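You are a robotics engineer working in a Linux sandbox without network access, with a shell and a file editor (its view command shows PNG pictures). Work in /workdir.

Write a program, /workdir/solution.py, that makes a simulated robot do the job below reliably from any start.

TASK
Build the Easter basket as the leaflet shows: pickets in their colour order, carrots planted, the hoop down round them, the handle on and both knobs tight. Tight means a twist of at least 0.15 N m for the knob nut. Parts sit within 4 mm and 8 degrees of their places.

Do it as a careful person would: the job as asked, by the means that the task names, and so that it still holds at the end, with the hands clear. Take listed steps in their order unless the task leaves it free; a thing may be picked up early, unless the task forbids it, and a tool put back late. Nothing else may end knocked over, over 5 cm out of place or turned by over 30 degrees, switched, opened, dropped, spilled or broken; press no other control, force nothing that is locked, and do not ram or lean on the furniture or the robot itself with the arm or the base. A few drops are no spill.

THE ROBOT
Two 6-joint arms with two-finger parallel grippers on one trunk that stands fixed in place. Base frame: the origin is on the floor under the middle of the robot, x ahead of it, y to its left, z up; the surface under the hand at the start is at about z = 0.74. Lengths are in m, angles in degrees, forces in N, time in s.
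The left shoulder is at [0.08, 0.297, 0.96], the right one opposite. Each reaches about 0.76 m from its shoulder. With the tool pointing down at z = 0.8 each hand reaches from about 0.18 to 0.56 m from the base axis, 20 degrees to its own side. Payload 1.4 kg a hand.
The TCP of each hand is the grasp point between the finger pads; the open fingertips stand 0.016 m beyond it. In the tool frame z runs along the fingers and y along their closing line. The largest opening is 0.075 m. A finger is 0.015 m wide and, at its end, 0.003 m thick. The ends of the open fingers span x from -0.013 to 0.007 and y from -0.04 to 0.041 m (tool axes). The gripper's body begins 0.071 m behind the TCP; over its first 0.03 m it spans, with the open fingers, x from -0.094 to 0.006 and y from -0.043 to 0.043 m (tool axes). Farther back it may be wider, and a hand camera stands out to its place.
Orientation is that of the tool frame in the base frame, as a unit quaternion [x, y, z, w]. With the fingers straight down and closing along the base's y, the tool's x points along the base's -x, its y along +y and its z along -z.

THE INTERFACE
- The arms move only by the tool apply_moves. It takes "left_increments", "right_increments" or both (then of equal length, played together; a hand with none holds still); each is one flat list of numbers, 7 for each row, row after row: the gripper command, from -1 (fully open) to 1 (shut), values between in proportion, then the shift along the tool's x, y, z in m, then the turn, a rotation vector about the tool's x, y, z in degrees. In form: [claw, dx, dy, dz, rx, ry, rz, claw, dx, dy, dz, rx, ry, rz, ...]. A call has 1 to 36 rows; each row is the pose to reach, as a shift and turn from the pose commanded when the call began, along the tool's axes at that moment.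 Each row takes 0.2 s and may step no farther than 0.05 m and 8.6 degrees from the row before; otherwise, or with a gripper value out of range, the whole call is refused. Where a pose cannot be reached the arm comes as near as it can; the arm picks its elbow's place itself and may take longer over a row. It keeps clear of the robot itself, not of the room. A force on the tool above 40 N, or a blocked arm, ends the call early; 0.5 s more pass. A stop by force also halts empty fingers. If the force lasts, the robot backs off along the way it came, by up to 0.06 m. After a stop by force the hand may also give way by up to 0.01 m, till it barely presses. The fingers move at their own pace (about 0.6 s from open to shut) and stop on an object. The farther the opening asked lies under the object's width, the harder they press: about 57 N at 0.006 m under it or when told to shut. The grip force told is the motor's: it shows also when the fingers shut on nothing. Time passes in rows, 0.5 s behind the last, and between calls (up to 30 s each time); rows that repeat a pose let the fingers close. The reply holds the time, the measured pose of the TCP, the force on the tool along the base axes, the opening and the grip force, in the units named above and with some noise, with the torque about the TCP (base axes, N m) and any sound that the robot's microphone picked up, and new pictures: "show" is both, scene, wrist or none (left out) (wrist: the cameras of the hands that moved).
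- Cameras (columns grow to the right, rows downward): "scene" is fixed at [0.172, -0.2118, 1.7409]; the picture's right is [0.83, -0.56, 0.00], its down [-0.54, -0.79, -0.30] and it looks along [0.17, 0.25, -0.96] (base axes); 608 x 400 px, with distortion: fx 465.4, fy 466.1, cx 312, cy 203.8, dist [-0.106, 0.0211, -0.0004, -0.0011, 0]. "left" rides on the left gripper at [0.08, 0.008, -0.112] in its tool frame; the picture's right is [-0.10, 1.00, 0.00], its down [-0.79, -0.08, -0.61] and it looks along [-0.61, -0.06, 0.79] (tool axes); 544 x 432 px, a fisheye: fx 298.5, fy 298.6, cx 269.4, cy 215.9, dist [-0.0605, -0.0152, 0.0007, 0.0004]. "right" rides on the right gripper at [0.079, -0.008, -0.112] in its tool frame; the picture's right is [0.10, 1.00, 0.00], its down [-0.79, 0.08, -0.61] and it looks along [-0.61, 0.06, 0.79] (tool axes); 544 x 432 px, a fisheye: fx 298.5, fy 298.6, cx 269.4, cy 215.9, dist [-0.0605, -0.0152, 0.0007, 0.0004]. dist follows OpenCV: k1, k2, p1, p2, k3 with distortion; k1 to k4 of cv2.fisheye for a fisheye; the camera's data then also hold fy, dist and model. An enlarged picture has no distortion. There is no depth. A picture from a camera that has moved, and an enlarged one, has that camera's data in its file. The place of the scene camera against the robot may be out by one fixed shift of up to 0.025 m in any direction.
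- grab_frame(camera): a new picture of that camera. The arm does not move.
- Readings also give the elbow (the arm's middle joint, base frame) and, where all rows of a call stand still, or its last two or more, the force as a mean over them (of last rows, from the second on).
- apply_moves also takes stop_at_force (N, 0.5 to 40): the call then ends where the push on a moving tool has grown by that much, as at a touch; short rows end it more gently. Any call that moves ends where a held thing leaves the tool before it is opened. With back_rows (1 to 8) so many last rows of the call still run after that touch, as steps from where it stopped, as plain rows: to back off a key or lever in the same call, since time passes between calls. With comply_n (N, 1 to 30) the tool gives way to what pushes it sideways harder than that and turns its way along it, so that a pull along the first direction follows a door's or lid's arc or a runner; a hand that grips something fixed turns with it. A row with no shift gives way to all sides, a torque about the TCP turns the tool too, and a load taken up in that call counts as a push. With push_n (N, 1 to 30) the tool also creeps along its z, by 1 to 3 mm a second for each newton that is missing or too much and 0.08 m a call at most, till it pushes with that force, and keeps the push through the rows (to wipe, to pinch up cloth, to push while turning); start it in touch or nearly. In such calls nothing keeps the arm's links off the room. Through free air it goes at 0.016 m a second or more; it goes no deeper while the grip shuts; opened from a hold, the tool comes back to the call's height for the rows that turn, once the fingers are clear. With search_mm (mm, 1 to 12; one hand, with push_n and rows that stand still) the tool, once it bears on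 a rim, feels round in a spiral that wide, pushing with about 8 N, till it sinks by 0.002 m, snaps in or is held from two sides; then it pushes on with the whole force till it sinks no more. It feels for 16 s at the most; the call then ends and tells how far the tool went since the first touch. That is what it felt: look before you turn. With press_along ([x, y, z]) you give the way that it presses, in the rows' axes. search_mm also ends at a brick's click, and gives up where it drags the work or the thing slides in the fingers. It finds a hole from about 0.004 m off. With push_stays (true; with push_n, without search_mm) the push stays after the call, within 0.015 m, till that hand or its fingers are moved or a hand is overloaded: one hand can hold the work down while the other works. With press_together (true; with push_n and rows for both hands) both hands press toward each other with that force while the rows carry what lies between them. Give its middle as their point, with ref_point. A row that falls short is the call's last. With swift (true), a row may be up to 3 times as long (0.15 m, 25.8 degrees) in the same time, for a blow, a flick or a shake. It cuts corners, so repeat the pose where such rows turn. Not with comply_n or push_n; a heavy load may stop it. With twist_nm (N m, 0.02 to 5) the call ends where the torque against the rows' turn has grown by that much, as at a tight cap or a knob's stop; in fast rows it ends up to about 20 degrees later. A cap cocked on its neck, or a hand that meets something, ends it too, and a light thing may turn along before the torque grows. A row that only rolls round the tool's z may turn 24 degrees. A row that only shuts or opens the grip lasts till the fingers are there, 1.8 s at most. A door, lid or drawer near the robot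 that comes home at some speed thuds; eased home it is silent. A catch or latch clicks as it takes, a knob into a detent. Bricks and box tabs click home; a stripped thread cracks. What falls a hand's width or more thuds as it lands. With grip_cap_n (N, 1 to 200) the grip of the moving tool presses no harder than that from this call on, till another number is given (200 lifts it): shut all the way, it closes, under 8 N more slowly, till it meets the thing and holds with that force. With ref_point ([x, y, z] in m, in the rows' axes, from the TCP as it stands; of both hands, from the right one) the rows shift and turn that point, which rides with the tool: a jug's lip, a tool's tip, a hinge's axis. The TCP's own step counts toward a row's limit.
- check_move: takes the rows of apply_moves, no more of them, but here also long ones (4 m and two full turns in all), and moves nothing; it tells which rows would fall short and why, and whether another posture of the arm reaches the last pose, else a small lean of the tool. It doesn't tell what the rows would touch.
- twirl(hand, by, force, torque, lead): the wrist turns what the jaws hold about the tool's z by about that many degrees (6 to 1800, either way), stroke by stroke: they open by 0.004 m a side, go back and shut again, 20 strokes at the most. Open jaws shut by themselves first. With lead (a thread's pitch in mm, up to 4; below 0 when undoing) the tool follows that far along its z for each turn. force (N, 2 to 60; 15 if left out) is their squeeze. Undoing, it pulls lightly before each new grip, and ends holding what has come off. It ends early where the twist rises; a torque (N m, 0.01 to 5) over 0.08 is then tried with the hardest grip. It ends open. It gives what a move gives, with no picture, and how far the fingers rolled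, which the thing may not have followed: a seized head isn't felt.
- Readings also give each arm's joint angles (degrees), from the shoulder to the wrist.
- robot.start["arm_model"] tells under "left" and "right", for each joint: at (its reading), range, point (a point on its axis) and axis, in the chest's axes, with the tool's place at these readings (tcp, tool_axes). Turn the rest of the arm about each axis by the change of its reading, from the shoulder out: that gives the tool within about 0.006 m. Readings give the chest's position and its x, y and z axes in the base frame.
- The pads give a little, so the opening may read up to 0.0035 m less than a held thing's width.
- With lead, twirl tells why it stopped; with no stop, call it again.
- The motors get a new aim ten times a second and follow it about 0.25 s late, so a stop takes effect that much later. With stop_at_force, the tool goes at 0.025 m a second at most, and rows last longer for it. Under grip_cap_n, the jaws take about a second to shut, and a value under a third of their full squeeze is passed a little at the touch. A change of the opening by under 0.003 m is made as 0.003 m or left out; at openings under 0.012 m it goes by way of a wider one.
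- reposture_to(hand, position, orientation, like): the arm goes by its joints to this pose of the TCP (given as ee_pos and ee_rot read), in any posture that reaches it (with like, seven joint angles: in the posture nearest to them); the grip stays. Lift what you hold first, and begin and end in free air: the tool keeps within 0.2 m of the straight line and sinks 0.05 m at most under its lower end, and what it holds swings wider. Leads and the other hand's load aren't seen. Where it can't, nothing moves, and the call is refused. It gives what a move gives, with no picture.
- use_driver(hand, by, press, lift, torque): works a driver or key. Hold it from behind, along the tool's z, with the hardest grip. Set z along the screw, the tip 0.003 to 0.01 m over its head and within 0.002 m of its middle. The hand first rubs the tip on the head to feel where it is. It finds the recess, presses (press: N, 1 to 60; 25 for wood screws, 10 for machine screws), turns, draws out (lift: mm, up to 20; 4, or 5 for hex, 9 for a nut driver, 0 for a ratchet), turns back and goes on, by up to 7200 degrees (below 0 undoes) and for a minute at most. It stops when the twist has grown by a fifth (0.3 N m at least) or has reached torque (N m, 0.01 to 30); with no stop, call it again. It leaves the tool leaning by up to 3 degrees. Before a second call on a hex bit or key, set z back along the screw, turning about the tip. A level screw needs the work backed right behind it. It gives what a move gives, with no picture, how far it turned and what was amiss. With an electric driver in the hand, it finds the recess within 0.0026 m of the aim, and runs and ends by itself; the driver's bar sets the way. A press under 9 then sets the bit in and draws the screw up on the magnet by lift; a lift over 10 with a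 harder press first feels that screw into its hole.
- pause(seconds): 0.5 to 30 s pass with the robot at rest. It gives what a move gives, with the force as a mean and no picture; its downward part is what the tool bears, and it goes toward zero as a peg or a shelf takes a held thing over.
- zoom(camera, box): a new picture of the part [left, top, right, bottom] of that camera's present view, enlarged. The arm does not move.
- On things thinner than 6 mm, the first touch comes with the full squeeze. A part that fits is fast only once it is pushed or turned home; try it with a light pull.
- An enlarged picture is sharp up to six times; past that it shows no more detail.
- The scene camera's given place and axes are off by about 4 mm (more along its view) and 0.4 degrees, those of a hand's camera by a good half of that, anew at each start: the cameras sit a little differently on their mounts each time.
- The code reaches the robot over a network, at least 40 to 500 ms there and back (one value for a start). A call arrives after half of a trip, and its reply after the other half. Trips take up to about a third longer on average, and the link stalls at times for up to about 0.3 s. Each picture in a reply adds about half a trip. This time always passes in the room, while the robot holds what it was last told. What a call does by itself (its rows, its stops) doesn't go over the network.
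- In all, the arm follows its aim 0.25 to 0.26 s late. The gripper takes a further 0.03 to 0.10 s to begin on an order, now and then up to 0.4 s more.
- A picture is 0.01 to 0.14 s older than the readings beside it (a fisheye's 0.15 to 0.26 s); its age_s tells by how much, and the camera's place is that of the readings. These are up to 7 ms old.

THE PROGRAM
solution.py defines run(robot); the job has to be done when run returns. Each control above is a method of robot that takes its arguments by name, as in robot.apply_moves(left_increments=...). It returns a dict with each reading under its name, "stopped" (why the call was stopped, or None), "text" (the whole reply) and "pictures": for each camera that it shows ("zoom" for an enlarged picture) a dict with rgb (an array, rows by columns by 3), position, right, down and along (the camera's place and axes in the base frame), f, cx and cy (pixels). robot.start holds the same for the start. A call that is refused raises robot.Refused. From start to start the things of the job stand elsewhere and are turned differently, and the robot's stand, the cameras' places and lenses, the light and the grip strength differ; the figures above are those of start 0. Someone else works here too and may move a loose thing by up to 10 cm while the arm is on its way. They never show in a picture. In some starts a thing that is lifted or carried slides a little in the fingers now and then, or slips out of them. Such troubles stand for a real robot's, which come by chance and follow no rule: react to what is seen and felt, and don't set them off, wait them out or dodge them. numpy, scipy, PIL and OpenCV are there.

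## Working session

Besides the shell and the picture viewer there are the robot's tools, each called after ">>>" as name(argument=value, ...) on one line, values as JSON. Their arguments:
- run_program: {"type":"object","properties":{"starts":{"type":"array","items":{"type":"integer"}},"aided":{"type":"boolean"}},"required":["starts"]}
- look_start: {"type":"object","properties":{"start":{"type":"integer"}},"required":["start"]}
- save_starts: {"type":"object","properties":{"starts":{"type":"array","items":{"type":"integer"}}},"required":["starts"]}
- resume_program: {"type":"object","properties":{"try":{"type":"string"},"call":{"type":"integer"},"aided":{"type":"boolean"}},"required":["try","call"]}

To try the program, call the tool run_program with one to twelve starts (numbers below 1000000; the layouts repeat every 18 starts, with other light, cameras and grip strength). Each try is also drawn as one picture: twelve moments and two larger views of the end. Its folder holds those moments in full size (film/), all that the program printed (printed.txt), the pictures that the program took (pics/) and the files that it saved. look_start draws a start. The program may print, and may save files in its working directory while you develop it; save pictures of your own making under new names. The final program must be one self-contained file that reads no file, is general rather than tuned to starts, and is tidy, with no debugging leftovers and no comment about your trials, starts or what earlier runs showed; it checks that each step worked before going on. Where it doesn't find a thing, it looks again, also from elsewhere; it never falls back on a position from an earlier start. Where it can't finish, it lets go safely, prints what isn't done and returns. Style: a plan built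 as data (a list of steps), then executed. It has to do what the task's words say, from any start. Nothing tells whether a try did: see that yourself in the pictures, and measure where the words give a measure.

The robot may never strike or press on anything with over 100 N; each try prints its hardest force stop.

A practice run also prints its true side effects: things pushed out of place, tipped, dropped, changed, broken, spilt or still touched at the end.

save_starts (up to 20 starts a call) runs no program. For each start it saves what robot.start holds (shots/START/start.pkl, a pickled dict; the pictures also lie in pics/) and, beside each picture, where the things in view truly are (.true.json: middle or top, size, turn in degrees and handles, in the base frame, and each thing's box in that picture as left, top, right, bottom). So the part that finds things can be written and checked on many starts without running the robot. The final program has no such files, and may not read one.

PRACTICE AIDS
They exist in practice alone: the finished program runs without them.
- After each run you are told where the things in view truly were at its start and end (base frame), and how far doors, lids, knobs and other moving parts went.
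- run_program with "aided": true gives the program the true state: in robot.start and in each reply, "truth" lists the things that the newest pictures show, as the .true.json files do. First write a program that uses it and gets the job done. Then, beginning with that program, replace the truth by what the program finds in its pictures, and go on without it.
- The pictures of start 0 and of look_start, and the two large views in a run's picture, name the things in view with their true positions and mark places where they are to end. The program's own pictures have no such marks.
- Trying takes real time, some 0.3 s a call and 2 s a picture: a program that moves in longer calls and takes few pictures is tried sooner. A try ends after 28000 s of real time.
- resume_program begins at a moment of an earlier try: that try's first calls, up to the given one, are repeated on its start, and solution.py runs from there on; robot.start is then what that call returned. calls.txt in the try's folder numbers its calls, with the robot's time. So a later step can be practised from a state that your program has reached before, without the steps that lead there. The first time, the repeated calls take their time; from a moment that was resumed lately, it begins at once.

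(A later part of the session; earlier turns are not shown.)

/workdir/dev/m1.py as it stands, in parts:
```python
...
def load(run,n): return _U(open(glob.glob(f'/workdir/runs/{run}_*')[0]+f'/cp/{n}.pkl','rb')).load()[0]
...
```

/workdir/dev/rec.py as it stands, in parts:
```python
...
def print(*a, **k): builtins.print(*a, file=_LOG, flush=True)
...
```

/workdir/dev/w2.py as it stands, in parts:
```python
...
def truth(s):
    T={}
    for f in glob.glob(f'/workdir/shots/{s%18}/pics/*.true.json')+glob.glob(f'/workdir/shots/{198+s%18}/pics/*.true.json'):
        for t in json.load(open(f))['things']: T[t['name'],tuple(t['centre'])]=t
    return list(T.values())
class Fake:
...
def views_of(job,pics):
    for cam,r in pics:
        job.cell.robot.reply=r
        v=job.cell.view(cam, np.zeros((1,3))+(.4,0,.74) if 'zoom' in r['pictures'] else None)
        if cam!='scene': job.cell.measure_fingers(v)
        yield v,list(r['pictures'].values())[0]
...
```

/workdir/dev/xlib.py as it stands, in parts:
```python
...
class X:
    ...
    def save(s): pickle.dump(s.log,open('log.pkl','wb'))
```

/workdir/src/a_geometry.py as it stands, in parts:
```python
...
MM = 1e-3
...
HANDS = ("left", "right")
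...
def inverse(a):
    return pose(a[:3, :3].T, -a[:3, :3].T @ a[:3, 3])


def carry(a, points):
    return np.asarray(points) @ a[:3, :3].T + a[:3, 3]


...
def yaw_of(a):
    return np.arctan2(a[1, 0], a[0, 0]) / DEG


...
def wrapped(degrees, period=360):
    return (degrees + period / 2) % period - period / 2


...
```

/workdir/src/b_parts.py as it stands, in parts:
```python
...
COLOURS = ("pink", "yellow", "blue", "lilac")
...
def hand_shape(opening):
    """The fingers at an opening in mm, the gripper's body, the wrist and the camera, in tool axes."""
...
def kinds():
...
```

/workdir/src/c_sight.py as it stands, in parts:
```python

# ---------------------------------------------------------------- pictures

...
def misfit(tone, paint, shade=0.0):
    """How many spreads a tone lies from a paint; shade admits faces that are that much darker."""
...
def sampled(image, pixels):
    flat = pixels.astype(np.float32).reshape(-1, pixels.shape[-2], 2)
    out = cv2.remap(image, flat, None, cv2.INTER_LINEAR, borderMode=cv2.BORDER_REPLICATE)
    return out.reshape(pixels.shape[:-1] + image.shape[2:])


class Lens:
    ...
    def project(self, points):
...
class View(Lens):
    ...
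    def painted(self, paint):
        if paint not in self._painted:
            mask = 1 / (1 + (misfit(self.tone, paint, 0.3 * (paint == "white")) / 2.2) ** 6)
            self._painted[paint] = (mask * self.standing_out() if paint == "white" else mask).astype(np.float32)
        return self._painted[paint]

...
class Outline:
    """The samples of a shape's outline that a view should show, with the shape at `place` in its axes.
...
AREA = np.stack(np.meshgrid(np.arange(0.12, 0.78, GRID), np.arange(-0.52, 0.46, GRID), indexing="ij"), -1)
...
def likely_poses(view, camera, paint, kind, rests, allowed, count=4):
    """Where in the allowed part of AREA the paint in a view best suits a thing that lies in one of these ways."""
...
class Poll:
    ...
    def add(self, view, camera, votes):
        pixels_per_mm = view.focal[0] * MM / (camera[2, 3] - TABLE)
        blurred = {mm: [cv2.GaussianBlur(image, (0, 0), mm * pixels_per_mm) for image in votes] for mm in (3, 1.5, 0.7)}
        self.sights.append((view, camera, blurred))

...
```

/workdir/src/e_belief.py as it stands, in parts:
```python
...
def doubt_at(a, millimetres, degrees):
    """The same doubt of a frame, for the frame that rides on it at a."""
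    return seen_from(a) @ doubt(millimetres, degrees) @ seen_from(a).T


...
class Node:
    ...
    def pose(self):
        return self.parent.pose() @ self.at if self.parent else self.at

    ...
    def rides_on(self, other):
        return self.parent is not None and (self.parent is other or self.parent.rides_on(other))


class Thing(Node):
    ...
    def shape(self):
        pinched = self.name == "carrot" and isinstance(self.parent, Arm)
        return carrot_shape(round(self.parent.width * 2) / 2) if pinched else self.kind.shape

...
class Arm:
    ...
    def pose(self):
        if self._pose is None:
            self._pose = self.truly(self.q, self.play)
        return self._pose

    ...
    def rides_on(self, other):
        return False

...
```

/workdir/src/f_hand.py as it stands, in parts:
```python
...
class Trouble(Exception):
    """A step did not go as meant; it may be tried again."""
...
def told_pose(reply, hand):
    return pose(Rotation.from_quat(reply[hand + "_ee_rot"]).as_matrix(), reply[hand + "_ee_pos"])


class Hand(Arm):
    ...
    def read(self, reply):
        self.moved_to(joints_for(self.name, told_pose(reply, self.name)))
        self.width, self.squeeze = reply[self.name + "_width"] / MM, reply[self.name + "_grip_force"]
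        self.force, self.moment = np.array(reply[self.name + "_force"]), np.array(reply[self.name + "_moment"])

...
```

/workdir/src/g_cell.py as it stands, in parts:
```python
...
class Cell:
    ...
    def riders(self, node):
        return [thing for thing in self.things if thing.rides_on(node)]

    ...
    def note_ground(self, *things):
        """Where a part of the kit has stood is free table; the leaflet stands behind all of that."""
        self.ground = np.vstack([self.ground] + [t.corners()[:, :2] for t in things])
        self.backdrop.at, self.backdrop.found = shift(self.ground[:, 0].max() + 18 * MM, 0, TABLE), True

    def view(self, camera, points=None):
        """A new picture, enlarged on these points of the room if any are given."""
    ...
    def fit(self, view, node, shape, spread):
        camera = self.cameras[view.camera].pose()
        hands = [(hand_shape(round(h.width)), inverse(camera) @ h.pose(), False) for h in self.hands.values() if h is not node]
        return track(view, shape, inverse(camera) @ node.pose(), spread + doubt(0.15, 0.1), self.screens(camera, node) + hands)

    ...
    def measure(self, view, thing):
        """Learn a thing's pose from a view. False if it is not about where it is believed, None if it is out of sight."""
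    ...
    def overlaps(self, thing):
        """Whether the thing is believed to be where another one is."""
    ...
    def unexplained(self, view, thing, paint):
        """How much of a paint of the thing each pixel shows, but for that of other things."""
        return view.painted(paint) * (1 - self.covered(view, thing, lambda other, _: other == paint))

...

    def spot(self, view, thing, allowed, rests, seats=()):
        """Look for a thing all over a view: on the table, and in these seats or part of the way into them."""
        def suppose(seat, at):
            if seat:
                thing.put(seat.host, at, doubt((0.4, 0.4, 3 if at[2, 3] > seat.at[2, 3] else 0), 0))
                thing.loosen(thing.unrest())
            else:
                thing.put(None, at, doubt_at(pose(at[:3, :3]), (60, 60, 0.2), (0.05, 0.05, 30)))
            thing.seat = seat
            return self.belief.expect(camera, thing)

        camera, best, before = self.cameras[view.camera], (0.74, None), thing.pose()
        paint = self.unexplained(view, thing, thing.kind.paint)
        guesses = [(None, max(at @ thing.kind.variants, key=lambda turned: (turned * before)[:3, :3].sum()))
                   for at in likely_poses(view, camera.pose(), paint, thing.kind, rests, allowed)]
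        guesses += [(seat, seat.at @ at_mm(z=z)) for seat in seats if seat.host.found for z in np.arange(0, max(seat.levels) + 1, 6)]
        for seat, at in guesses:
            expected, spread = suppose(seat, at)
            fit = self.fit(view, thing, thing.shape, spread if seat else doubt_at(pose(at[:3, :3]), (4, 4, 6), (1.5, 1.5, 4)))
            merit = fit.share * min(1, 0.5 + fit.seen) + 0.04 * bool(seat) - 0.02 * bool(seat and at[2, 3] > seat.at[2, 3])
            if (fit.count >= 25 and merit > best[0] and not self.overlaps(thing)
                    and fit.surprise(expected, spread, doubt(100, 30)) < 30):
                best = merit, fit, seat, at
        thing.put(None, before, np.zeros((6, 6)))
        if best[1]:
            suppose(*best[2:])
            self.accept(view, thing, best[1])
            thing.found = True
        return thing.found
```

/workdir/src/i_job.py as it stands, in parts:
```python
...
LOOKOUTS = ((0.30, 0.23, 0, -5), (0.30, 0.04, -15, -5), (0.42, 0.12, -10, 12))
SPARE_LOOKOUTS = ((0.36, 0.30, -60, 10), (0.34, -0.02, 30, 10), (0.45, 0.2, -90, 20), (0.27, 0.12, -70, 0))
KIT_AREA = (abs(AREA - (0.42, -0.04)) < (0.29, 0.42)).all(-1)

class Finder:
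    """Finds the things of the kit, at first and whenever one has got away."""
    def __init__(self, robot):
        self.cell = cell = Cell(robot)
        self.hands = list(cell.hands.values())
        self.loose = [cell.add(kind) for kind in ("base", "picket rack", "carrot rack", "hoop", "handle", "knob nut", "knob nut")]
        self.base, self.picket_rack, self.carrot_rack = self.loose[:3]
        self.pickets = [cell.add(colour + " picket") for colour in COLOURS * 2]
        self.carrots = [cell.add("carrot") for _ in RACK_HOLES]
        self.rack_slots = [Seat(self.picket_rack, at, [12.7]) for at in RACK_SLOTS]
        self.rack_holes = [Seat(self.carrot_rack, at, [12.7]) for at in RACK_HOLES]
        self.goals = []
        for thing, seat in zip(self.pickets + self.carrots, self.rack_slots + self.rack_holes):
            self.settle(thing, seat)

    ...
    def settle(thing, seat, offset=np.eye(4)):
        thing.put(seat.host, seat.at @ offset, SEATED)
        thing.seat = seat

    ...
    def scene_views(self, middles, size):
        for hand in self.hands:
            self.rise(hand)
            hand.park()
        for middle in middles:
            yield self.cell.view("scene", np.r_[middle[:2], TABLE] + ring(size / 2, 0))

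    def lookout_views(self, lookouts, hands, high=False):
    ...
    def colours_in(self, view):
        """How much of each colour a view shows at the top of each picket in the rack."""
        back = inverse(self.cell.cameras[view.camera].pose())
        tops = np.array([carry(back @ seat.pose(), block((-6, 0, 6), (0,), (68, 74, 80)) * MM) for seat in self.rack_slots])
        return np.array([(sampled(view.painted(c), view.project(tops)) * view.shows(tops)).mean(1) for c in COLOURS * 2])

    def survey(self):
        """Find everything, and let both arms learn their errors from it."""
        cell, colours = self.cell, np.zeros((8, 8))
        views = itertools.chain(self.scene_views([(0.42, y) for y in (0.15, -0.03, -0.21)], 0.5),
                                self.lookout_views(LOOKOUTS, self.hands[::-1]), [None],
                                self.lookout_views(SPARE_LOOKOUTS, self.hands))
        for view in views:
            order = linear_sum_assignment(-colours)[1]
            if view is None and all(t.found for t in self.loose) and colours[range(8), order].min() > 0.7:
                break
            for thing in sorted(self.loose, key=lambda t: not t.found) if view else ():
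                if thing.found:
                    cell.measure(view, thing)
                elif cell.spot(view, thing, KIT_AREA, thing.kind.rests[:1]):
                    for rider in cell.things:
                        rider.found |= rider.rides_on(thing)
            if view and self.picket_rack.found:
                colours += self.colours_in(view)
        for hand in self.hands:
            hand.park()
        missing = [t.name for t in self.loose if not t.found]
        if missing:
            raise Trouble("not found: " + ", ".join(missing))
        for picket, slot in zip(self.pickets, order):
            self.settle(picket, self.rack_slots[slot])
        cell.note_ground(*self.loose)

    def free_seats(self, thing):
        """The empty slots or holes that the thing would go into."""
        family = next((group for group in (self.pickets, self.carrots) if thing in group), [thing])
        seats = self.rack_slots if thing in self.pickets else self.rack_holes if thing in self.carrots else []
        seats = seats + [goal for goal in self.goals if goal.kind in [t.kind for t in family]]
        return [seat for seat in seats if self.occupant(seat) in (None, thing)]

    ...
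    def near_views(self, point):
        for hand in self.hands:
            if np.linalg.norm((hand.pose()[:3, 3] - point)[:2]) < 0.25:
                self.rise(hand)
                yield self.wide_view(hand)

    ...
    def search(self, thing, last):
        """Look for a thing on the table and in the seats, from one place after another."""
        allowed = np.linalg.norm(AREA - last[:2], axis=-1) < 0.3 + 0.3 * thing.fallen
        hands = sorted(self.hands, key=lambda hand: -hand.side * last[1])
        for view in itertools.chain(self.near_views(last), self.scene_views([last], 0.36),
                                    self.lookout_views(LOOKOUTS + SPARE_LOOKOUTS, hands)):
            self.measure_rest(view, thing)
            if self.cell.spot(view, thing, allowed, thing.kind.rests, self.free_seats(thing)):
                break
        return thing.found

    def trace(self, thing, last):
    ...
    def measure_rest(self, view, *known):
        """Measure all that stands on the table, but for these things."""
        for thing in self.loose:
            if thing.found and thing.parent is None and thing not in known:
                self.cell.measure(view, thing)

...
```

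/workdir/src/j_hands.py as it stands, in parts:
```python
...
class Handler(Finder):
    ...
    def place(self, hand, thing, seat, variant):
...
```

View /workdir/v/a.png

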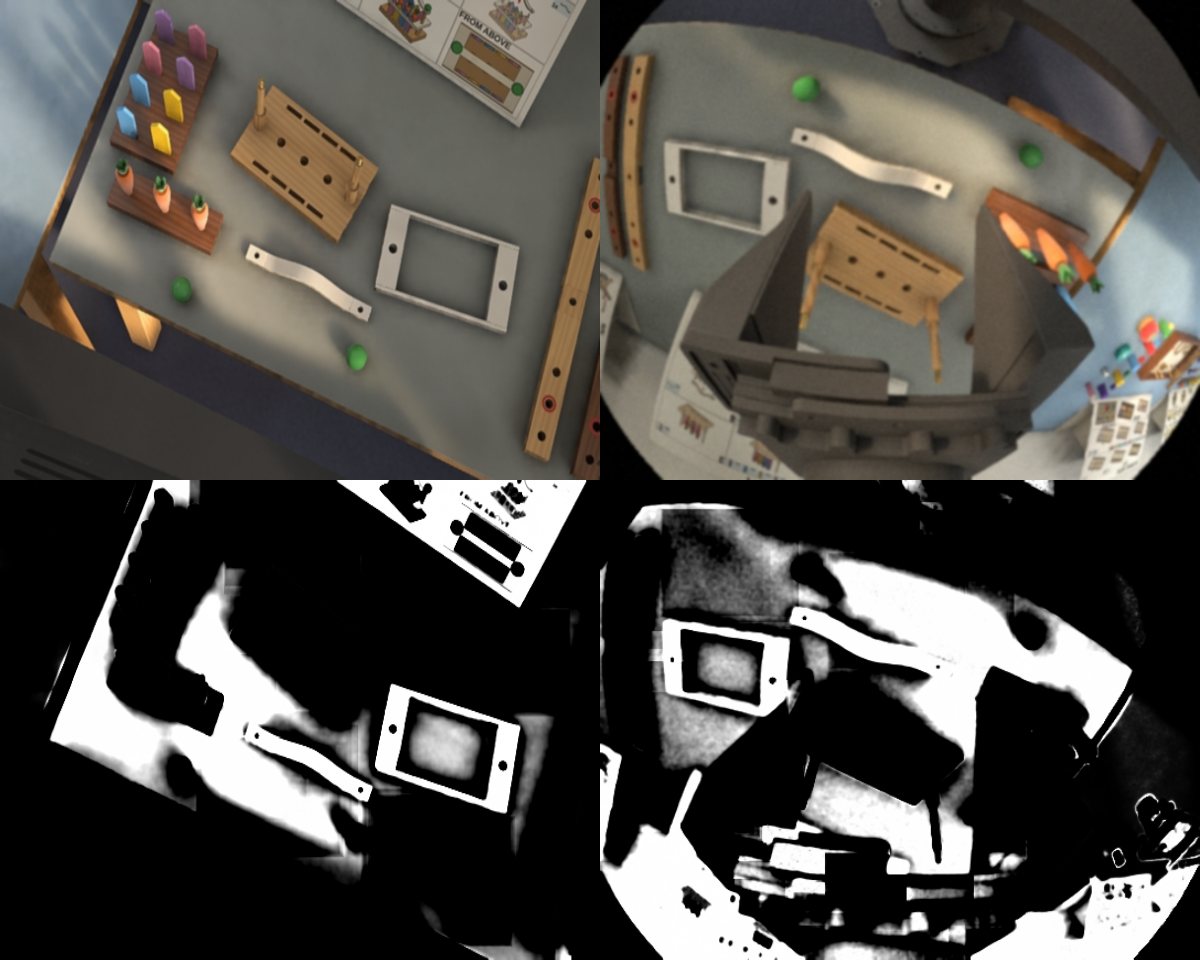

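```bash
cd /workdir; cat > dev/s3.py <<'E'
"""views with calibrated cameras and true poses -> dev/sv/v_S.pkl"""
from dv import *
from w2 import truth, Fake, views_of
import multiprocessing as mp, os
cv2.setNumThreads(1)
def one(s):
    name,start,pics=pickle.load(open('dev/sv/%d.pkl'%s,'rb'))
    job=Finder(Fake(start)); cell=job.cell; T=truth(s); out=[]; used=set()
    for t in job.loose:
        k=[k for k,u in enumerate(T) if u['name'].endswith(t.name) and tuple(u['centre']) not in used][0]; u=T[k]; used.add(tuple(u['centre']))
        t.tru=u
    for rep in range(2):
        for v,p in views_of(job,pics):
            for t in sorted(job.loose,key=lambda t:not t.found):
                if t.found: cell.measure(v,t)
                elif cell.spot(v,t,np.linalg.norm(AREA-t.tru['centre'][:2],axis=-1)<0.035,t.kind.rests[:1]):
                    for r in cell.things: r.found|=r.rides_on(t)
            if rep: out.append(dict(run=name,cam=v.camera,pic=p,bal=v.balance,at=cell.cameras[v.camera].pose(),poses={i:t.pose() for i,t in enumerate(job.loose) if t.found}))
    pickle.dump(out,open('dev/sv/v_%d.pkl'%s,'wb'))
    return s,[t.name for t in job.loose if not t.found]
if __name__=='__main__':
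    S=[int(os.path.basename(f)[:-4]) for f in glob.glob('dev/sv/[0-9]*.pkl')]
    with mp.Pool(2) as p: print([r for r in p.map(one,S) if r[1]])
E
time OMP_NUM_THREADS=1 OPENBLAS_NUM_THREADS=1 python3 dev/s3.py
```

```text
multiprocessing.pool.RemoteTraceback: 
"""
Traceback (most recent call last):
  File "/workdir/dev/s3.py", line 10, in one
    k=[k for k,u in enumerate(T) if u['name'].endswith(t.name) and tuple(u['centre']) not in used][0]; u=T[k]; used.add(tuple(u['centre']))
      ~~~~~~~~~~~~~~~~~~~~~~~~~~~~~~~~~~~~~~~~~~~~~~~~~~~~~~~~~~~~~~~~~~~~~~~~~~~~~~~~~~~~~~~~~~~~^^^
IndexError: list index out of range
"""

The above exception was the direct cause of the following exception:

Traceback (most recent call last):
  File "/workdir/dev/s3.py", line 23, in <module>
    with mp.Pool(2) as p: print([r for r in p.map(one,S) if r[1]])
                                            ~~~~~^^^^^^^
IndexError: list index out of range

real	0m1.957s
user	0m3.024s
sys	0m0.302s
```

```bash
cd /workdir; python3 - <<'E'
s=open('dev/s3.py').read()
s=s.replace("""        k=[k for k,u in enumerate(T) if u['name'].endswith(t.name) and tuple(u['centre']) not in used][0]; u=T[k]; used.add(tuple(u['centre']))
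        t.tru=u""","""        c=[u for u in T if u['name'].endswith(t.name) and all(np.hypot(*np.subtract(u['centre'],w)[:2])>0.02 for w in used)]
        t.tru=np.linalg.norm(AREA-c[0]['centre'][:2],axis=-1)<0.035 if c else KIT_AREA
        if c: used.add(tuple(c[0]['centre']))""").replace("np.linalg.norm(AREA-t.tru['centre'][:2],axis=-1)<0.035,t.kind","t.tru,t.kind")
open('dev/s3.py','w').write(s)
E
time OMP_NUM_THREADS=1 OPENBLAS_NUM_THREADS=1 python3 dev/s3.py
```

```text
[]
real	1m47.519s
user	3m22.531s
sys	0m1.020s
```

```bash
cd /workdir; cat > dev/s4.py <<'E'
from dv import *
import multiprocessing as mp, os
cv2.setNumThreads(1)
K=kinds(); NAMES=("base", "picket rack", "carrot rack", "hoop", "handle", "knob nut", "knob nut")
def level(v,image,angle): return cv2.morphologyEx(image, cv2.MORPH_OPEN, np.ones((int(v.focal[0] * angle),) * 2, np.uint8))
def variants(v):
    light=cv2.GaussianBlur(v.tone[..., 2], (0, 0), 1.0); close=0.045 if v.camera=='scene' else 0.13
    chroma=(1 / (1 + (misfit(v.tone, 'white', 0.3) / 2.2) ** 6)).astype(np.float32)
    grey = cv2.erode((misfit(v.tone, "white", 0.5) < 3).astype(np.uint8), np.ones((7, 7), np.uint8))
    top=light-level(v,np.where(grey, light, 9).astype(np.float32), close)
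    top2=light-level(v,light,close)
    A=v.painted('white')
    return {'A':A,'B':chroma*np.clip((top-0.1)/0.2,0,1),'C':chroma*np.clip((top2-0.1)/0.25,0,1),'D':A*np.clip((top2-0.1)/0.25,0,1),
            'E':A*np.clip(top2/0.5,0,1)}
def one(f):
    out=[]
    for n,d in enumerate(pickle.load(open(f,'rb'))):
        v=View(d['cam'],d['pic'],d['bal']); V=None; back=inverse(d['at'])
        for i in (3,4):
            k=K[NAMES[i]]; at=d['poses'][i]
            oth=[] if d['cam']=='scene' else [(hand_shape(75),inverse(MOUNT[d['cam']]),False)]
            o=Outline(v,k.shape,back@at,oth,1)
            if o.count<0.75*o.whole: continue
            V=V or variants(v); r={}
            for name,p in V.items():
                g=likely_poses(v,d['at'],p.astype(np.float32),k,k.rests[:1],KIT_AREA,6)
                ok=[np.linalg.norm((x-at)[:2,3])<0.012 and abs(wrapped(yaw_of(x)-yaw_of(at),180))<8 for x in g]
                r[name]=ok.index(True) if True in ok else 9
            out.append((d['run'],n,d['cam'],NAMES[i],r))
    return out
st=pickle.load(open('shots/198/start.pkl','rb'))
MOUNT={n: inverse(told_pose(st, n)) @ Lens(st['pictures'][n]).told for n in HANDS}
if __name__=='__main__':
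    with mp.Pool(2) as p: R=sum(p.map(one,sorted(glob.glob('dev/sv/v_*.pkl'))),[])
    pickle.dump(R,open('dev/sv/res.pkl','wb'))
    for cam in ('scene','hand'):
        for t in ('hoop','handle'):
            rr=[r[4] for r in R if (r[2]=='scene')==(cam=='scene') and r[3]==t]
            print(cam,t,len(rr),{k:(sum(r[k]==0 for r in rr),sum(r[k]<4 for r in rr)) for k in rr[0]})
E
time OMP_NUM_THREADS=1 OPENBLAS_NUM_THREADS=1 python3 dev/s4.py
```

```text
scene hoop 93 {'A': (91, 91), 'B': (91, 91), 'C': (91, 91), 'D': (91, 91), 'E': (91, 91)}
scene handle 99 {'A': (75, 85), 'B': (86, 88), 'C': (72, 88), 'D': (88, 90), 'E': (88, 90)}
hand hoop 160 {'A': (135, 140), 'B': (139, 139), 'C': (125, 134), 'D': (142, 144), 'E': (147, 149)}
hand handle 168 {'A': (133, 144), 'B': (159, 166), 'C': (139, 159), 'D': (162, 166), 'E': (161, 166)}
real	2m41.456s
user	5m12.883s
sys	0m0.624s
```

```bash
cd /workdir; cat > dev/s5.py <<'E'
from dv import *
R=pickle.load(open('dev/sv/res.pkl','rb')); bad=[r for r in R if r[4]['E']>3]
print([(r[0][9:],r[1],r[3][:3]) for r in bad])
ims=[];seen=set()
for r in bad:
    s=r[0].split('start')[1]
    if (s,r[3]) in seen: continue
    seen.add((s,r[3]))
    d=pickle.load(open('dev/sv/v_%s.pkl'%s,'rb'))[r[1]]; v=View(d['cam'],d['pic'],d['bal'])
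    im=np.hstack([cv2.resize(i,(330,270)) for i in (v.rgb.astype(np.uint8),np.dstack([v.painted('white')*255]*3).astype(np.uint8))])
    cv2.putText(im,s+' '+r[3],(5,20),0,0.6,(255,255,0),2); ims.append(im)
ims=(ims+[ims[0]*0]*2)[:12]
Image.fromarray(np.vstack([np.hstack(ims[k:k+2]) for k in range(0,len(ims)-1,2)])).save('v/a.png')
E
python3 dev/s5.py
```

```text
[('1', 0, 'han'), ('1', 1, 'han'), ('1', 2, 'han'), ('1', 6, 'hoo'), ('1012', 3, 'han'), ('1017', 6, 'hoo'), ('1024', 6, 'hoo'), ('1027', 5, 'hoo'), ('1027', 6, 'hoo'), ('1035', 6, 'hoo'), ('109', 6, 'hoo'), ('117', 6, 'hoo'), ('121', 0, 'han'), ('121', 1, 'han'), ('121', 2, 'han'), ('3', 6, 'hoo'), ('4', 3, 'han'), ('5', 0, 'han'), ('5', 1, 'han'), ('5', 2, 'han'), ('57', 1, 'hoo'), ('57', 2, 'hoo'), ('57', 6, 'hoo'), ('8', 6, 'hoo')]
```

View /workdir/v/a.png

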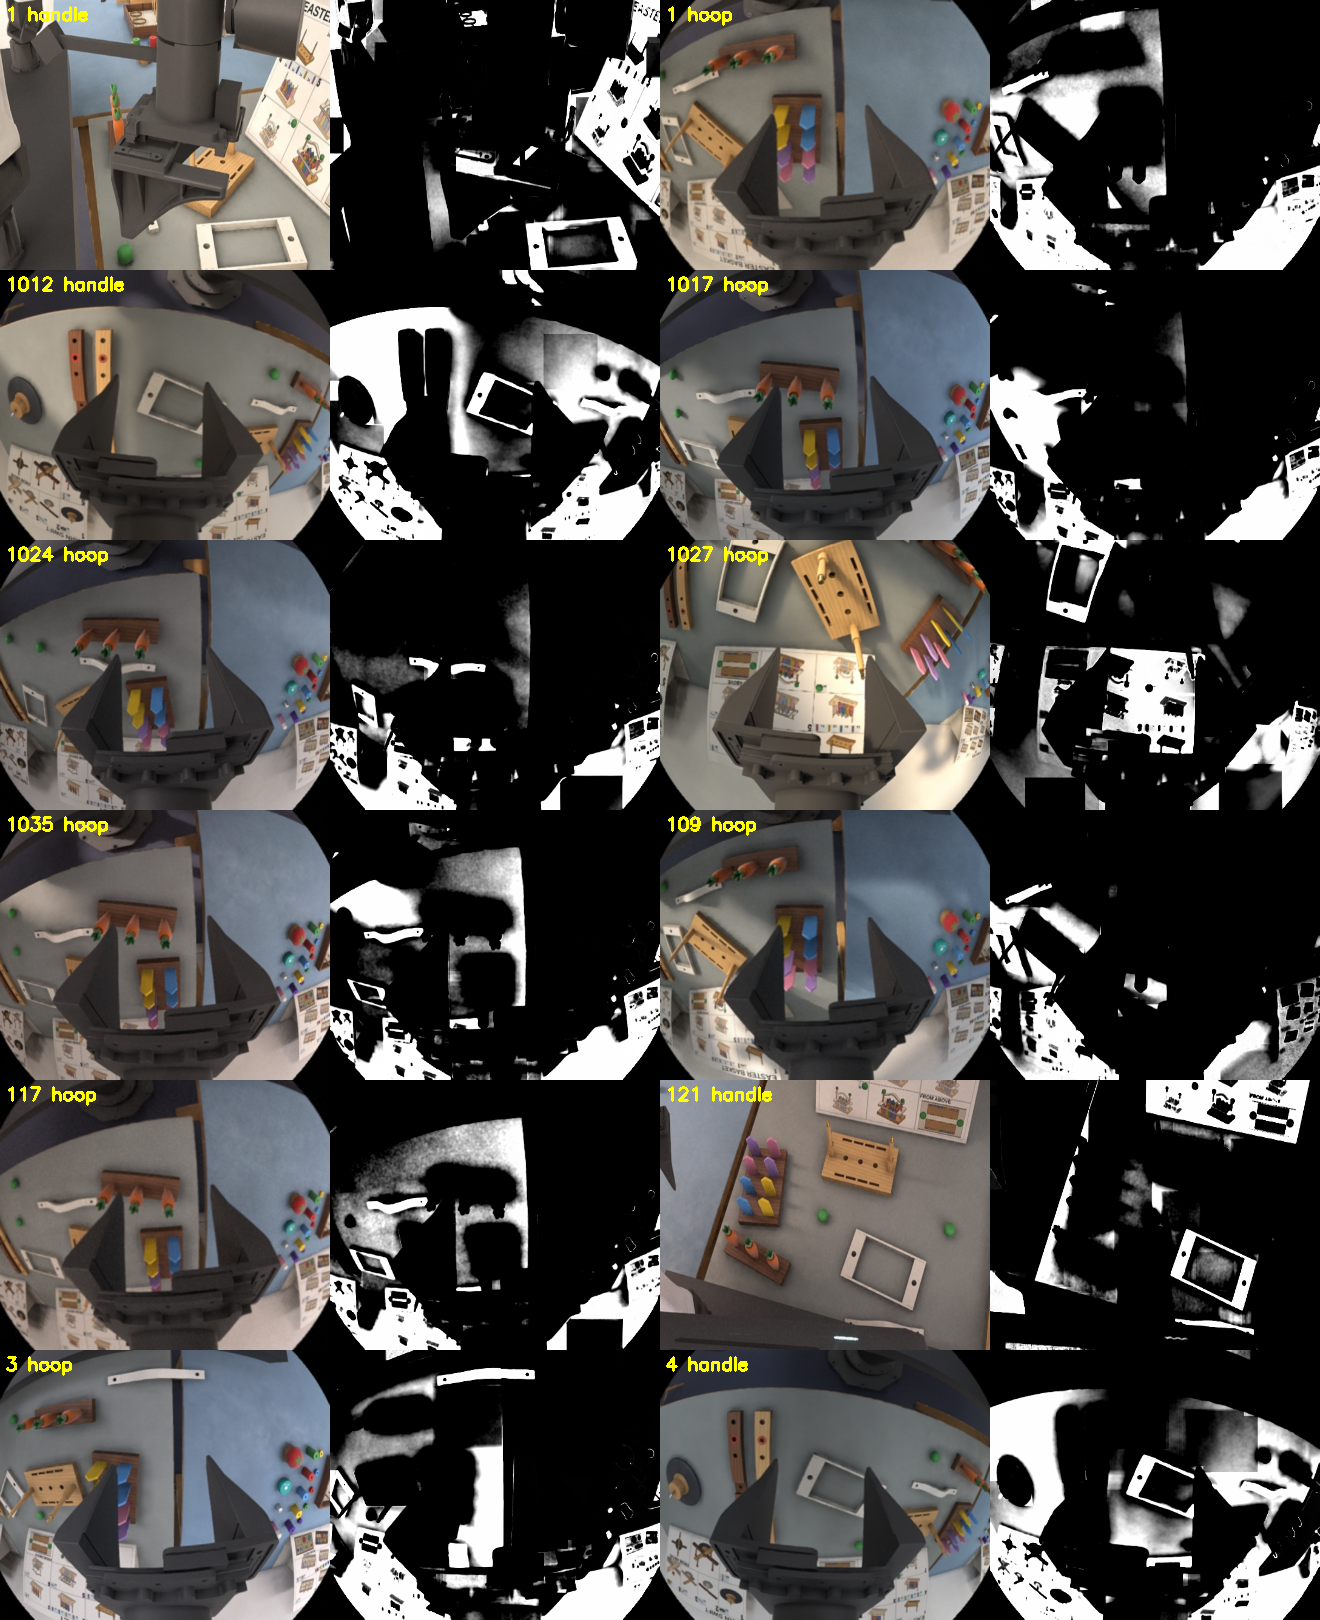

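```bash
cd /workdir; python3 - <<'E'
import sys; sys.path.insert(0,'dev'); from ed import sub
sub('c','''    def standing_out(self):
        """Where the view is brighter than the lit table, or than the grey close by."""
        def level(image, angle):
            return cv2.morphologyEx(image, cv2.MORPH_OPEN, np.ones((int(self.focal[0] * angle),) * 2, np.uint8))

        light, (wide, close) = cv2.GaussianBlur(self.tone[..., 2], (0, 0), 1.0), (0.06, 0.045) if self.camera == "scene" else (0.3, 0.13)
        grey = cv2.erode((misfit(self.tone, "white", 0.5) < 3).astype(np.uint8), np.ones((7, 7), np.uint8))
        ground = np.minimum(np.maximum(level(light, wide), -0.15) + 0.14, level(np.where(grey, light, 9), close) + 0.2)
        return np.clip((light - ground) / 0.16, 0, 1)
''','''    def level(self, image, wide=False):
        """An image without its bright details, up to about the width of the white parts."""
        angle = ((0.045, 0.06) if self.camera == "scene" else (0.13, 0.3))[wide]
        return cv2.morphologyEx(image, cv2.MORPH_OPEN, np.ones((int(self.focal[0] * angle),) * 2, np.uint8))

    def standing_out(self):
        """Where the view is brighter than the lit table, or than the grey close by."""
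        grey = cv2.erode((misfit(self.tone, "white", 0.5) < 3).astype(np.uint8), np.ones((7, 7), np.uint8))
        table, close = np.maximum(self.level(self.light, wide=True), -0.15), self.level(np.where(grey, self.light, 9))
        return np.clip((self.light - np.minimum(table + 0.14, close + 0.2)) / 0.16, 0, 1)

    def streaks(self):
        """Where the view is bright over a small width only, unlike a patch of sunlight."""
        return np.clip((self.light - self.level(self.light)) / 0.5, 0, 1)
''')
sub('c','''        self._painted, self._borders = {}, {}
''','''        self.light = cv2.GaussianBlur(self.tone[..., 2], (0, 0), 1.0)
        self._painted, self._borders = {}, {}
''')
sub('c','''    mask, back, margin = cv2.GaussianBlur(paint, (0, 0), 1.2), inverse(camera), 32
''','''    paint = paint * view.streaks() if kind.paint == "white" else paint
    mask, back, margin = cv2.GaussianBlur(paint, (0, 0), 1.2), inverse(camera), 32
''')
E
cat > dev/s6.py <<'E'
"""merits of true and false matches"""
from dv import *
from w2 import Fake, views_of
import multiprocessing as mp, os
cv2.setNumThreads(1)
def one(s):
    name,start,pics=pickle.load(open('dev/sv/%d.pkl'%s,'rb')); D=pickle.load(open('dev/sv/v_%d.pkl'%s,'rb'))
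    job=Finder(Fake(start)); cell=job.cell; out=[]
    for i,t in enumerate(job.loose): t.at=D[-1]['poses'][i]
    for n,(v,p) in enumerate(views_of(job,pics)):
        cam=cell.cameras[v.camera]; corr=cam.pose()@inverse(D[n]['at'])
        for i,t in enumerate(job.loose):
            t.at=corr@D[n]['poses'][i]; t.found=True
        for t in job.pickets+job.carrots: t.found=False
        for i,t in enumerate(job.loose[:6]):
            tru=t.at.copy(); t.found=False; both=[tru]
            if i==5: job.loose[6].found=False; both.append(job.loose[6].at)
            for at in likely_poses(v,cam.pose(),cell.unexplained(v,t,t.kind.paint),t.kind,t.kind.rests[:1],KIT_AREA):
                t.at=at; fit=cell.fit(v,t,t.shape,doubt_at(pose(at[:3, :3]), (4, 4, 6), (1.5, 1.5, 4)))
                if fit.count>=25 and not cell.overlaps(t):
                    end=cam.pose()@fit.place
                    ok=any(np.linalg.norm((end-b)[:2,3])<0.012 for b in both) and (i==5 or abs(wrapped(yaw_of(end)-yaw_of(tru),180))<6)
                    out.append((s,n,t.name,ok,fit.share*min(1,0.5+fit.seen),fit.share,fit.seen,end[:2,3]))
            t.at=tru; t.found=True
    return out
if __name__=='__main__':
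    S=[int(os.path.basename(f)[:-4]) for f in glob.glob('dev/sv/[0-9]*.pkl')]
    with mp.Pool(2) as p: R=sum(p.map(one,S),[])
    pickle.dump(R,open('dev/sv/mer.pkl','wb'))
    for t in sorted({r[2] for r in R}):
        best=sorted((round(max([r[4] for r in R if r[0]==s and r[2]==t and r[3]],default=0),2),s) for s in S)
        print(t,'lowest best true',[(float(a),b) for a,b in best[:4]])
        print('    false',[(round(float(r[4]),2),r[0],r[1],r[7].round(2).tolist()) for r in sorted([r for r in R if r[2]==t and not r[3]],key=lambda r:-r[4])[:5]])
E
time OMP_NUM_THREADS=1 OPENBLAS_NUM_THREADS=1 python3 dev/s6.py
```

```text
base lowest best true [(0.93, 1030), (0.95, 4), (0.95, 1036), (0.97, 11)]
    false [(0.72, 1026, 7, [0.54, -0.05]), (0.72, 1043, 3, [0.54, 0.17]), (0.71, 1037, 4, [0.56, 0.03]), (0.71, 11, 4, [0.56, 0.03]), (0.7, 0, 7, [0.54, -0.04])]
carrot rack lowest best true [(0.97, 1034), (0.98, 1031), (0.99, 5), (0.99, 11)]
    false [(0.99, 1027, 3, [0.27, 0.14]), (0.99, 1036, 3, [0.36, 0.24]), (0.98, 1037, 3, [0.38, 0.18]), (0.96, 1035, 3, [0.39, 0.17]), (0.96, 117, 4, [0.55, -0.44])]
handle lowest best true [(0.96, 1024), (0.97, 112), (0.97, 1012), (0.97, 1017)]
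    false [(1.0, 57, 0, [0.22, 0.2]), (1.0, 57, 0, [0.22, 0.23]), (0.9, 1, 8, [0.28, -0.06]), (0.89, 1033, 6, [0.29, -0.1]), (0.88, 11, 8, [0.32, -0.14])]
hoop lowest best true [(0.84, 1017), (0.92, 5), (0.92, 1040), (0.93, 117)]
    false [(0.91, 57, 7, [0.46, -0.36]), (0.91, 111, 7, [0.46, -0.36]), (0.85, 1033, 6, [0.5, -0.21]), (0.83, 4, 6, [0.48, -0.19]), (0.82, 1035, 8, [0.6, -0.27])]
knob nut lowest best true [(1.0, 0), (1.0, 1), (1.0, 2), (1.0, 3)]
    false [(1.0, 121, 3, [0.4, 0.18]), (1.0, 1021, 3, [0.4, 0.17]), (1.0, 1021, 6, [0.45, -0.18]), (1.0, 1037, 8, [0.59, -0.17]), (1.0, 1039, 3, [0.4, 0.18])]
picket rack lowest best true [(0.95, 1043), (0.96, 5), (0.96, 13), (0.96, 57)]
    false [(0.98, 1043, 7, [0.38, -0.39]), (0.97, 54, 3, [0.39, 0.31]), (0.94, 11, 6, [0.49, -0.38]), (0.94, 1024, 5, [0.56, 0.14]), (0.94, 0, 3, [0.39, 0.31])]
real	4m32.177s
user	8m39.741s
sys	0m1.240s
```

```bash
cd /workdir; cat > dev/s7.py <<'E'
from dv import *
R=pickle.load(open('dev/sv/mer.pkl','rb')); N=("base", "picket rack", "carrot rack", "hoop", "handle", "knob nut", "knob nut")
T={s:pickle.load(open('dev/sv/v_%d.pkl'%s,'rb'))[-1]['poses'] for s in {r[0] for r in R}}
for t in N[:6]:
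    far=[r for r in R if r[2]==t and r[4]>0.7 and min(np.linalg.norm(r[7]-T[r[0]][i][:2,3]) for i in range(7) if N[i]==t)>0.05]
    for tag,f in (('scene',[r for r in far if r[1]<3]),('hand',[r for r in far if r[1]>=3])):
        print(t,tag,len(f),[(round(float(r[4]),2),r[0],r[1],r[7].round(2).tolist()) for r in sorted(f,key=lambda r:-r[4])[:4]])
E
python3 dev/s7.py
```

```text
base scene 0 []
base hand 0 []
picket rack scene 4 [(0.73, 11, 2, [0.56, -0.47]), (0.71, 112, 2, [0.38, -0.4]), (0.71, 1018, 2, [0.5, -0.45]), (0.7, 5, 1, [0.34, 0.2])]
picket rack hand 98 [(0.98, 1043, 7, [0.38, -0.39]), (0.97, 54, 3, [0.39, 0.31]), (0.94, 11, 6, [0.49, -0.38]), (0.94, 0, 3, [0.39, 0.31])]
carrot rack scene 32 [(0.94, 1040, 2, [0.28, -0.45]), (0.94, 1024, 2, [0.58, -0.44]), (0.93, 0, 1, [0.25, 0.11]), (0.92, 0, 0, [0.25, 0.1])]
carrot rack hand 253 [(0.96, 117, 4, [0.55, -0.44]), (0.95, 1040, 4, [0.51, -0.44]), (0.95, 1043, 3, [0.4, -0.38]), (0.95, 1040, 4, [0.48, -0.42])]
hoop scene 0 []
hoop hand 0 []
handle scene 0 []
handle hand 7 [(0.86, 117, 5, [0.4, 0.02]), (0.86, 63, 5, [0.4, 0.02]), (0.84, 1, 3, [0.3, -0.04]), (0.84, 1017, 5, [0.4, 0.02])]
knob nut scene 1 [(0.74, 54, 0, [0.71, -0.13])]
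knob nut hand 135 [(1.0, 11, 8, [0.59, -0.16]), (0.98, 1041, 3, [0.35, 0.23]), (0.98, 11, 7, [0.58, -0.16]), (0.97, 1037, 6, [0.56, -0.15])]
```

```bash
cd /workdir; sed -n 95,175p src/e_belief.py
```

```text
class Thing(Node):
    def __init__(self, belief, kind):
        super().__init__(belief, np.eye(4), np.zeros((6, 6)))
        self.kind, self.name = kind, kind.name
        self.found, self.fallen, self.askew, self.seat, self.false_alarms = False, False, False, None, 0

    @property
    def shape(self):
        pinched = self.name == "carrot" and isinstance(self.parent, Arm)
        return carrot_shape(round(self.parent.width * 2) / 2) if pinched else self.kind.shape

    def put(self, parent, at, cover):
        super().put(parent, at, cover)
        self.seat, self.askew = None, False

    def loosen(self, cover):
        free = np.r_[np.ones(5), not self.kind.round]
        super().loosen(cover * free * free[:, None])

    def turn_round(self):
        """Swap the names of its two equal ends."""
        signs = np.array([-1, -1, 1, -1, -1, 1])
        self.belief.cover[self.block] *= signs[:, None]
        self.belief.cover[:, self.block] *= signs
        self.at = self.at @ about("z", 180)

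    def middle(self):
        return carry(self.pose(), self.shape.middle)

    def corners(self):
        return carry(self.pose(), self.shape.corners)

    def depth(self):
        """How far (mm) it must be lifted to be out of its seat, or of whatever it may have fallen into."""
        if self.askew:
            return HOLE_DEPTH if self.shape.size < SMALL else STUD_TOP - (self.corners()[:, 2].min() - TABLE) / MM
        return max(self.seat.levels, default=0) - self.seat.miss(self).height if self.seat else 0.0

    def upright(self, height):
        """The pose of its seat, shifted aside as far as it leans at that height."""
        return shift(*carry(self.pose(), (0, 0, height)) - carry(self.seat.pose(), (0, 0, height))) @ self.seat.pose()

    def unrest(self):
        """How it may have moved unnoticed: in the fingers, in its seat, on other things, or on the table."""
        if isinstance(self.parent, Arm):
            return doubt_at(self.at, (4, 0.5, 4), (2, 7, 1.5))
        if self.parent:
            return doubt((0.3, 0.3, 0.5), (5, 5, 1) if self.name == "carrot" else (3, 3, 1))
        if self.askew:
            return doubt_at(shift(*-self.shape.middle), 4, 8)
        return doubt_at(pose(self.at[:3, :3]), (6, 6, 0), (0, 0, 5))


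class Arm:
    """Where the tool truly is, given the motors' readings: a model whose errors the pictures teach."""

    SPREADS = {"offset": np.array([1.5, 1.2, 1.5, 2.5, 2.5, 1.5]), "scale": np.full(6, 0.012),
               "sag": np.array([0, 0.1, 0.3, 0.5, 0.2, 0]), "backlash": np.full(6, 0.04),
               "footing": np.r_[np.array([6, 4, 3]) * MM, np.array([0.35, 0.35, 0]) * DEG],
               "lean": np.array([0.5, 1.2, 0.3, 0.4, 1.0, 0.2]) * DEG,
               "hand": np.r_[np.full(3, 0.5 * MM), np.array([0.2, 0.2, 0.8]) * DEG],
               "slack": np.r_[np.full(3, 0.45 * MM), np.full(3, 0.13 * DEG)]}
    BACKLASH = np.array([0.16, 0.08, 0.04, 0.03, 0.07, 0.04])
    MIDDLE = np.array([0, 30, 75, 60, 0, 0])
    WEIGHTS = ((1, (0, 0, 0.13), 14), (2, (0.12, 0, 0.05), 10), (3, (0, 0, -0.05), 4.5), (4, (0, 0, 0), 4), (5, (0, 0, -0.07), 7))

    def __init__(self, belief, name, q):
        self.belief, self.name, self.parent = belief, name, None
        self.q, self.play, self.load = q, np.zeros(6), (np.zeros(3), 0.0)
        self.spread = np.array(list(self.SPREADS.values()))
        self.error = np.zeros(self.spread.size)
        self.block = belief.enrol(self, np.eye(self.spread.size))
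        self._pose = self._slope = None

    def weight_on_joints(self, q):
        frames, torque = links(self.name, q), np.zeros(6)
        for link, point, weight in (*self.WEIGHTS, (6, *self.load)):
            place = carry(frames[link], point)
            for j in range(1, min(link, 4) + 1):
```

```bash
cd /workdir; python3 - <<'E'
import sys; sys.path.insert(0,'dev'); from ed import sub
s=open('src/i_job.py').read()
a=s.index('    def survey(self):'); b=s.index('    def free_seats(self, thing):')
s=s[:a]+'''    def take_in(self, view, support):
        """Look for the loose things that are still missing; for the others, count whether a hand's view bears them out."""
        for thing in sorted(self.loose, key=lambda t: not t.found):
            if thing.found:
                support[thing] += SUPPORT[self.cell.measure(view, thing)] * (view.camera != "scene")
            elif self.cell.spot(view, thing, KIT_AREA, thing.kind.rests[:1]):
                support[thing] = 0
            for rider in self.cell.riders(thing):
                rider.found = thing.found

    def survey(self):
        """Find everything, and let both arms learn their errors from it."""
        colours, support = np.zeros((8, 8)), collections.Counter()
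        usual = self.scene_views([(0.42, y) for y in (0.15, -0.03, -0.21)], 0.5), self.lookout_views(LOOKOUTS, self.hands[::-1])
        for views in (itertools.chain(*usual), self.lookout_views(SPARE_LOOKOUTS, self.hands)):
            for view in views:
                self.take_in(view, support)
                colours = colours + self.colours_in(view) if self.picket_rack.found else 0 * colours
            for thing in self.loose:
                thing.found &= support[thing] > 0
            order, missing = linear_sum_assignment(-colours)[1], [t.name for t in self.loose if not t.found]
            if not missing and colours[range(8), order].min() > 0.7:
                break
        if missing:
            raise Trouble("not found: " + ", ".join(missing))
        for picket, slot in zip(self.pickets, order):
            self.settle(picket, self.rack_slots[slot])
        self.cell.note_ground(*self.loose)

'''+s[b:]
open('src/i_job.py','w').write(s)
sub('i','KIT_AREA = (abs(AREA - (0.42, -0.04)) < (0.29, 0.42)).all(-1)','''KIT_AREA = (np.linalg.norm(AREA, axis=-1) < 0.7) & (abs(AREA[..., 1] + 0.04) < 0.42)
SUPPORT = {True: 1, None: 0, False: -1}''')
sub('i','''        allowed = np.linalg.norm(AREA - last[:2], axis=-1) < 0.3 + 0.3 * thing.fallen
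        hands = sorted(self.hands, key=lambda hand: -hand.side * last[1])
        for view in itertools.chain(self.near_views(last), self.scene_views([last], 0.36),
                                    self.lookout_views(LOOKOUTS + SPARE_LOOKOUTS, hands)):
            self.measure_rest(view, thing)
            if self.cell.spot(view, thing, allowed, thing.kind.rests, self.free_seats(thing)):
                break
        return thing.found
''','''        distance, hands = np.linalg.norm(AREA - last[:2], axis=-1), sorted(self.hands, key=lambda hand: -hand.side * last[1])
        views = self.near_views(last), self.scene_views([last], 0.36), self.lookout_views(LOOKOUTS + SPARE_LOOKOUTS, hands)
        for k, view in enumerate(itertools.chain(*views)):
            self.measure_rest(view, thing)
            verdict = thing.found and self.cell.measure(view, thing)
            if verdict:
                break
            if verdict is False:
                thing.found, allowed = False, distance < 0.15 + 0.04 * k + 0.3 * thing.fallen
                self.cell.spot(view, thing, allowed, thing.kind.rests, self.free_seats(thing))
        return thing.found
''')
sub('i','"""Look for a thing on the table and in the seats, from one place after another."""','"""Look for a thing on the table and in the seats, from one place after another, till a second view bears it out."""')
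sub('g','''    def spot(self, view, thing, allowed, rests, seats=()):''','''    def unladen(self, view, thing, place):
        """The share of the pickets and carrots in a thing that a view does not show, were the thing at that place."""
        middles = [carry(place @ t.at, t.shape.middle) for t in self.riders(thing) if t.kind.paint in (*COLOURS, "carrot")]
        if not middles:
            return 0.0
        return 1 - np.max([sampled(view.painted(p), view.project(np.array(middles))) for p in (*COLOURS, "carrot")], 0).mean()

    def spot(self, view, thing, allowed, rests, seats=()):''')
sub('g','''            merit = fit.share * min(1, 0.5 + fit.seen) + 0.04 * bool(seat) - 0.02 * bool(seat and at[2, 3] > seat.at[2, 3])
''','''            merit = fit.share * min(1, 0.5 + fit.seen) - 0.25 * self.unladen(view, thing, fit.place)
            merit += (0.02 if at[2, 3] > seat.at[2, 3] else 0.04) if seat else 0
''')
E
grep -n "self.paint\b\|self.paints" src/b_parts.py
cat > dev/s8.py <<'E'
"""the survey on recorded views"""
from dv import *
from w2 import Fake, views_of, truth
import multiprocessing as mp, os
cv2.setNumThreads(1)
def one(s):
    name,start,pics=pickle.load(open('dev/sv/%d.pkl'%s,'rb')); D=pickle.load(open('dev/sv/v_%d.pkl'%s,'rb'))[-1]['poses']
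    job=Finder(Fake(start)); sup=collections.Counter(); first={}; colours=np.zeros((8,8))
    for n,(v,p) in enumerate(views_of(job,pics)):
        job.take_in(v,sup)
        colours = colours + job.colours_in(v) if job.picket_rack.found else 0 * colours
        for t in job.loose:
            if t.found: first.setdefault(t,n)
    order=linear_sum_assignment(-colours)[1]
    err=[min(np.linalg.norm((t.pose()-D[j])[:2,3]) for j,u in enumerate(job.loose) if u.kind is t.kind)/MM for t in job.loose]
    return s,len(pics),[first.get(t,-1) for t in job.loose],[sup[t] for t in job.loose],round(max(err)),round(colours[range(8),order].min(),1)
if __name__=='__main__':
    S=[int(os.path.basename(f)[:-4]) for f in glob.glob('dev/sv/[0-9]*.pkl')]
    with mp.Pool(2) as p: R=p.map(one,sorted(S))
    for r in R:
        if max(r[2])>2 or min(r[2])<0 or min(r[3])<2 or r[4]>12 or r[5]<1 or max(r[2][1:3])>0: print(*r)
E
time OMP_NUM_THREADS=1 OPENBLAS_NUM_THREADS=1 python3 dev/s8.py
```

```text
129:        self.paints = list(dict.fromkeys(solid.paint for solid in shape.solids))
130:        self.paint = self.paints[0]
0 9 [0, 0, 0, 3, 1, 2, 3] [6, 6, 5, 5, 6, 4, 5] 3 5.9
1 9 [3, 5, 3, 0, 3, 0, 1] [5, 3, 4, 6, 4, 3, 3] 3 3.0
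4 9 [0, 0, 0, 3, 0, 0, 0] [5, 5, 5, 5, 6, 1, 6] 2 4.6
5 9 [0, 0, 4, 1, 3, 0, 0] [6, 6, 2, 6, 3, 5, 6] 1 7.0
54 9 [0, 0, 0, 3, 1, 0, 1] [6, 6, 5, 5, 6, 6, 4] 4 5.9
57 9 [3, 3, 2, 3, 0, 0, 3] [5, 5, 5, 5, 4, 4, 4] 5 3.3
63 9 [0, 0, 0, 1, 3, 0, 0] [6, 5, 6, 5, 5, 6, 5] 2 4.0
112 9 [0, 0, 4, 1, 0, 0, 1] [6, 5, 3, 6, 6, 6, 1] 3 5.9
121 9 [0, 0, 0, 0, 3, 0, 0] [6, 6, 4, 6, 3, 6, 6] 3 5.0
1012 9 [0, 0, 0, 0, 0, 0, 0] [6, 5, 5, 6, 6, 6, 1] 5 4.9
1026 9 [0, 0, 0, 0, 1, 2, 3] [6, 6, 5, 6, 6, 4, 5] 2 5.3
1027 9 [0, 0, 3, 3, 0, 0, 1] [6, 6, 4, 5, 5, 4, 3] 2 6.9
1028 9 [0, 0, 3, 1, 0, 0, 1] [6, 6, 3, 6, 4, 4, 2] 3 6.1
1030 9 [0, 0, 0, 3, 0, 0, 0] [6, 5, 5, 5, 6, 2, 6] 3 4.9
1031 9 [3, 0, 0, 0, 1, 0, 3] [5, 6, 5, 6, 4, 6, 4] 3 7.0
1033 9 [0, 0, 0, 3, 0, 0, 2] [6, 6, 5, 5, 6, 5, 6] 1 6.4
1034 9 [0, 0, 0, 3, 0, 0, 0] [6, -1, 6, 5, 6, 5, 5] 1 6.2
1035 9 [0, 1, 0, 0, 0, 0, 0] [5, 5, 6, 6, 6, 6, 5] 2 4.4
1040 9 [0, 1, 0, 1, 3, 0, 1] [6, 6, 5, 6, 4, 5, 3] 2 5.9
1041 9 [0, 0, 0, 3, 0, 1, 1] [6, 6, 5, 5, 5, 3, 3] 4 6.3
real	1m28.685s
user	2m50.435s
sys	0m1.308s
```

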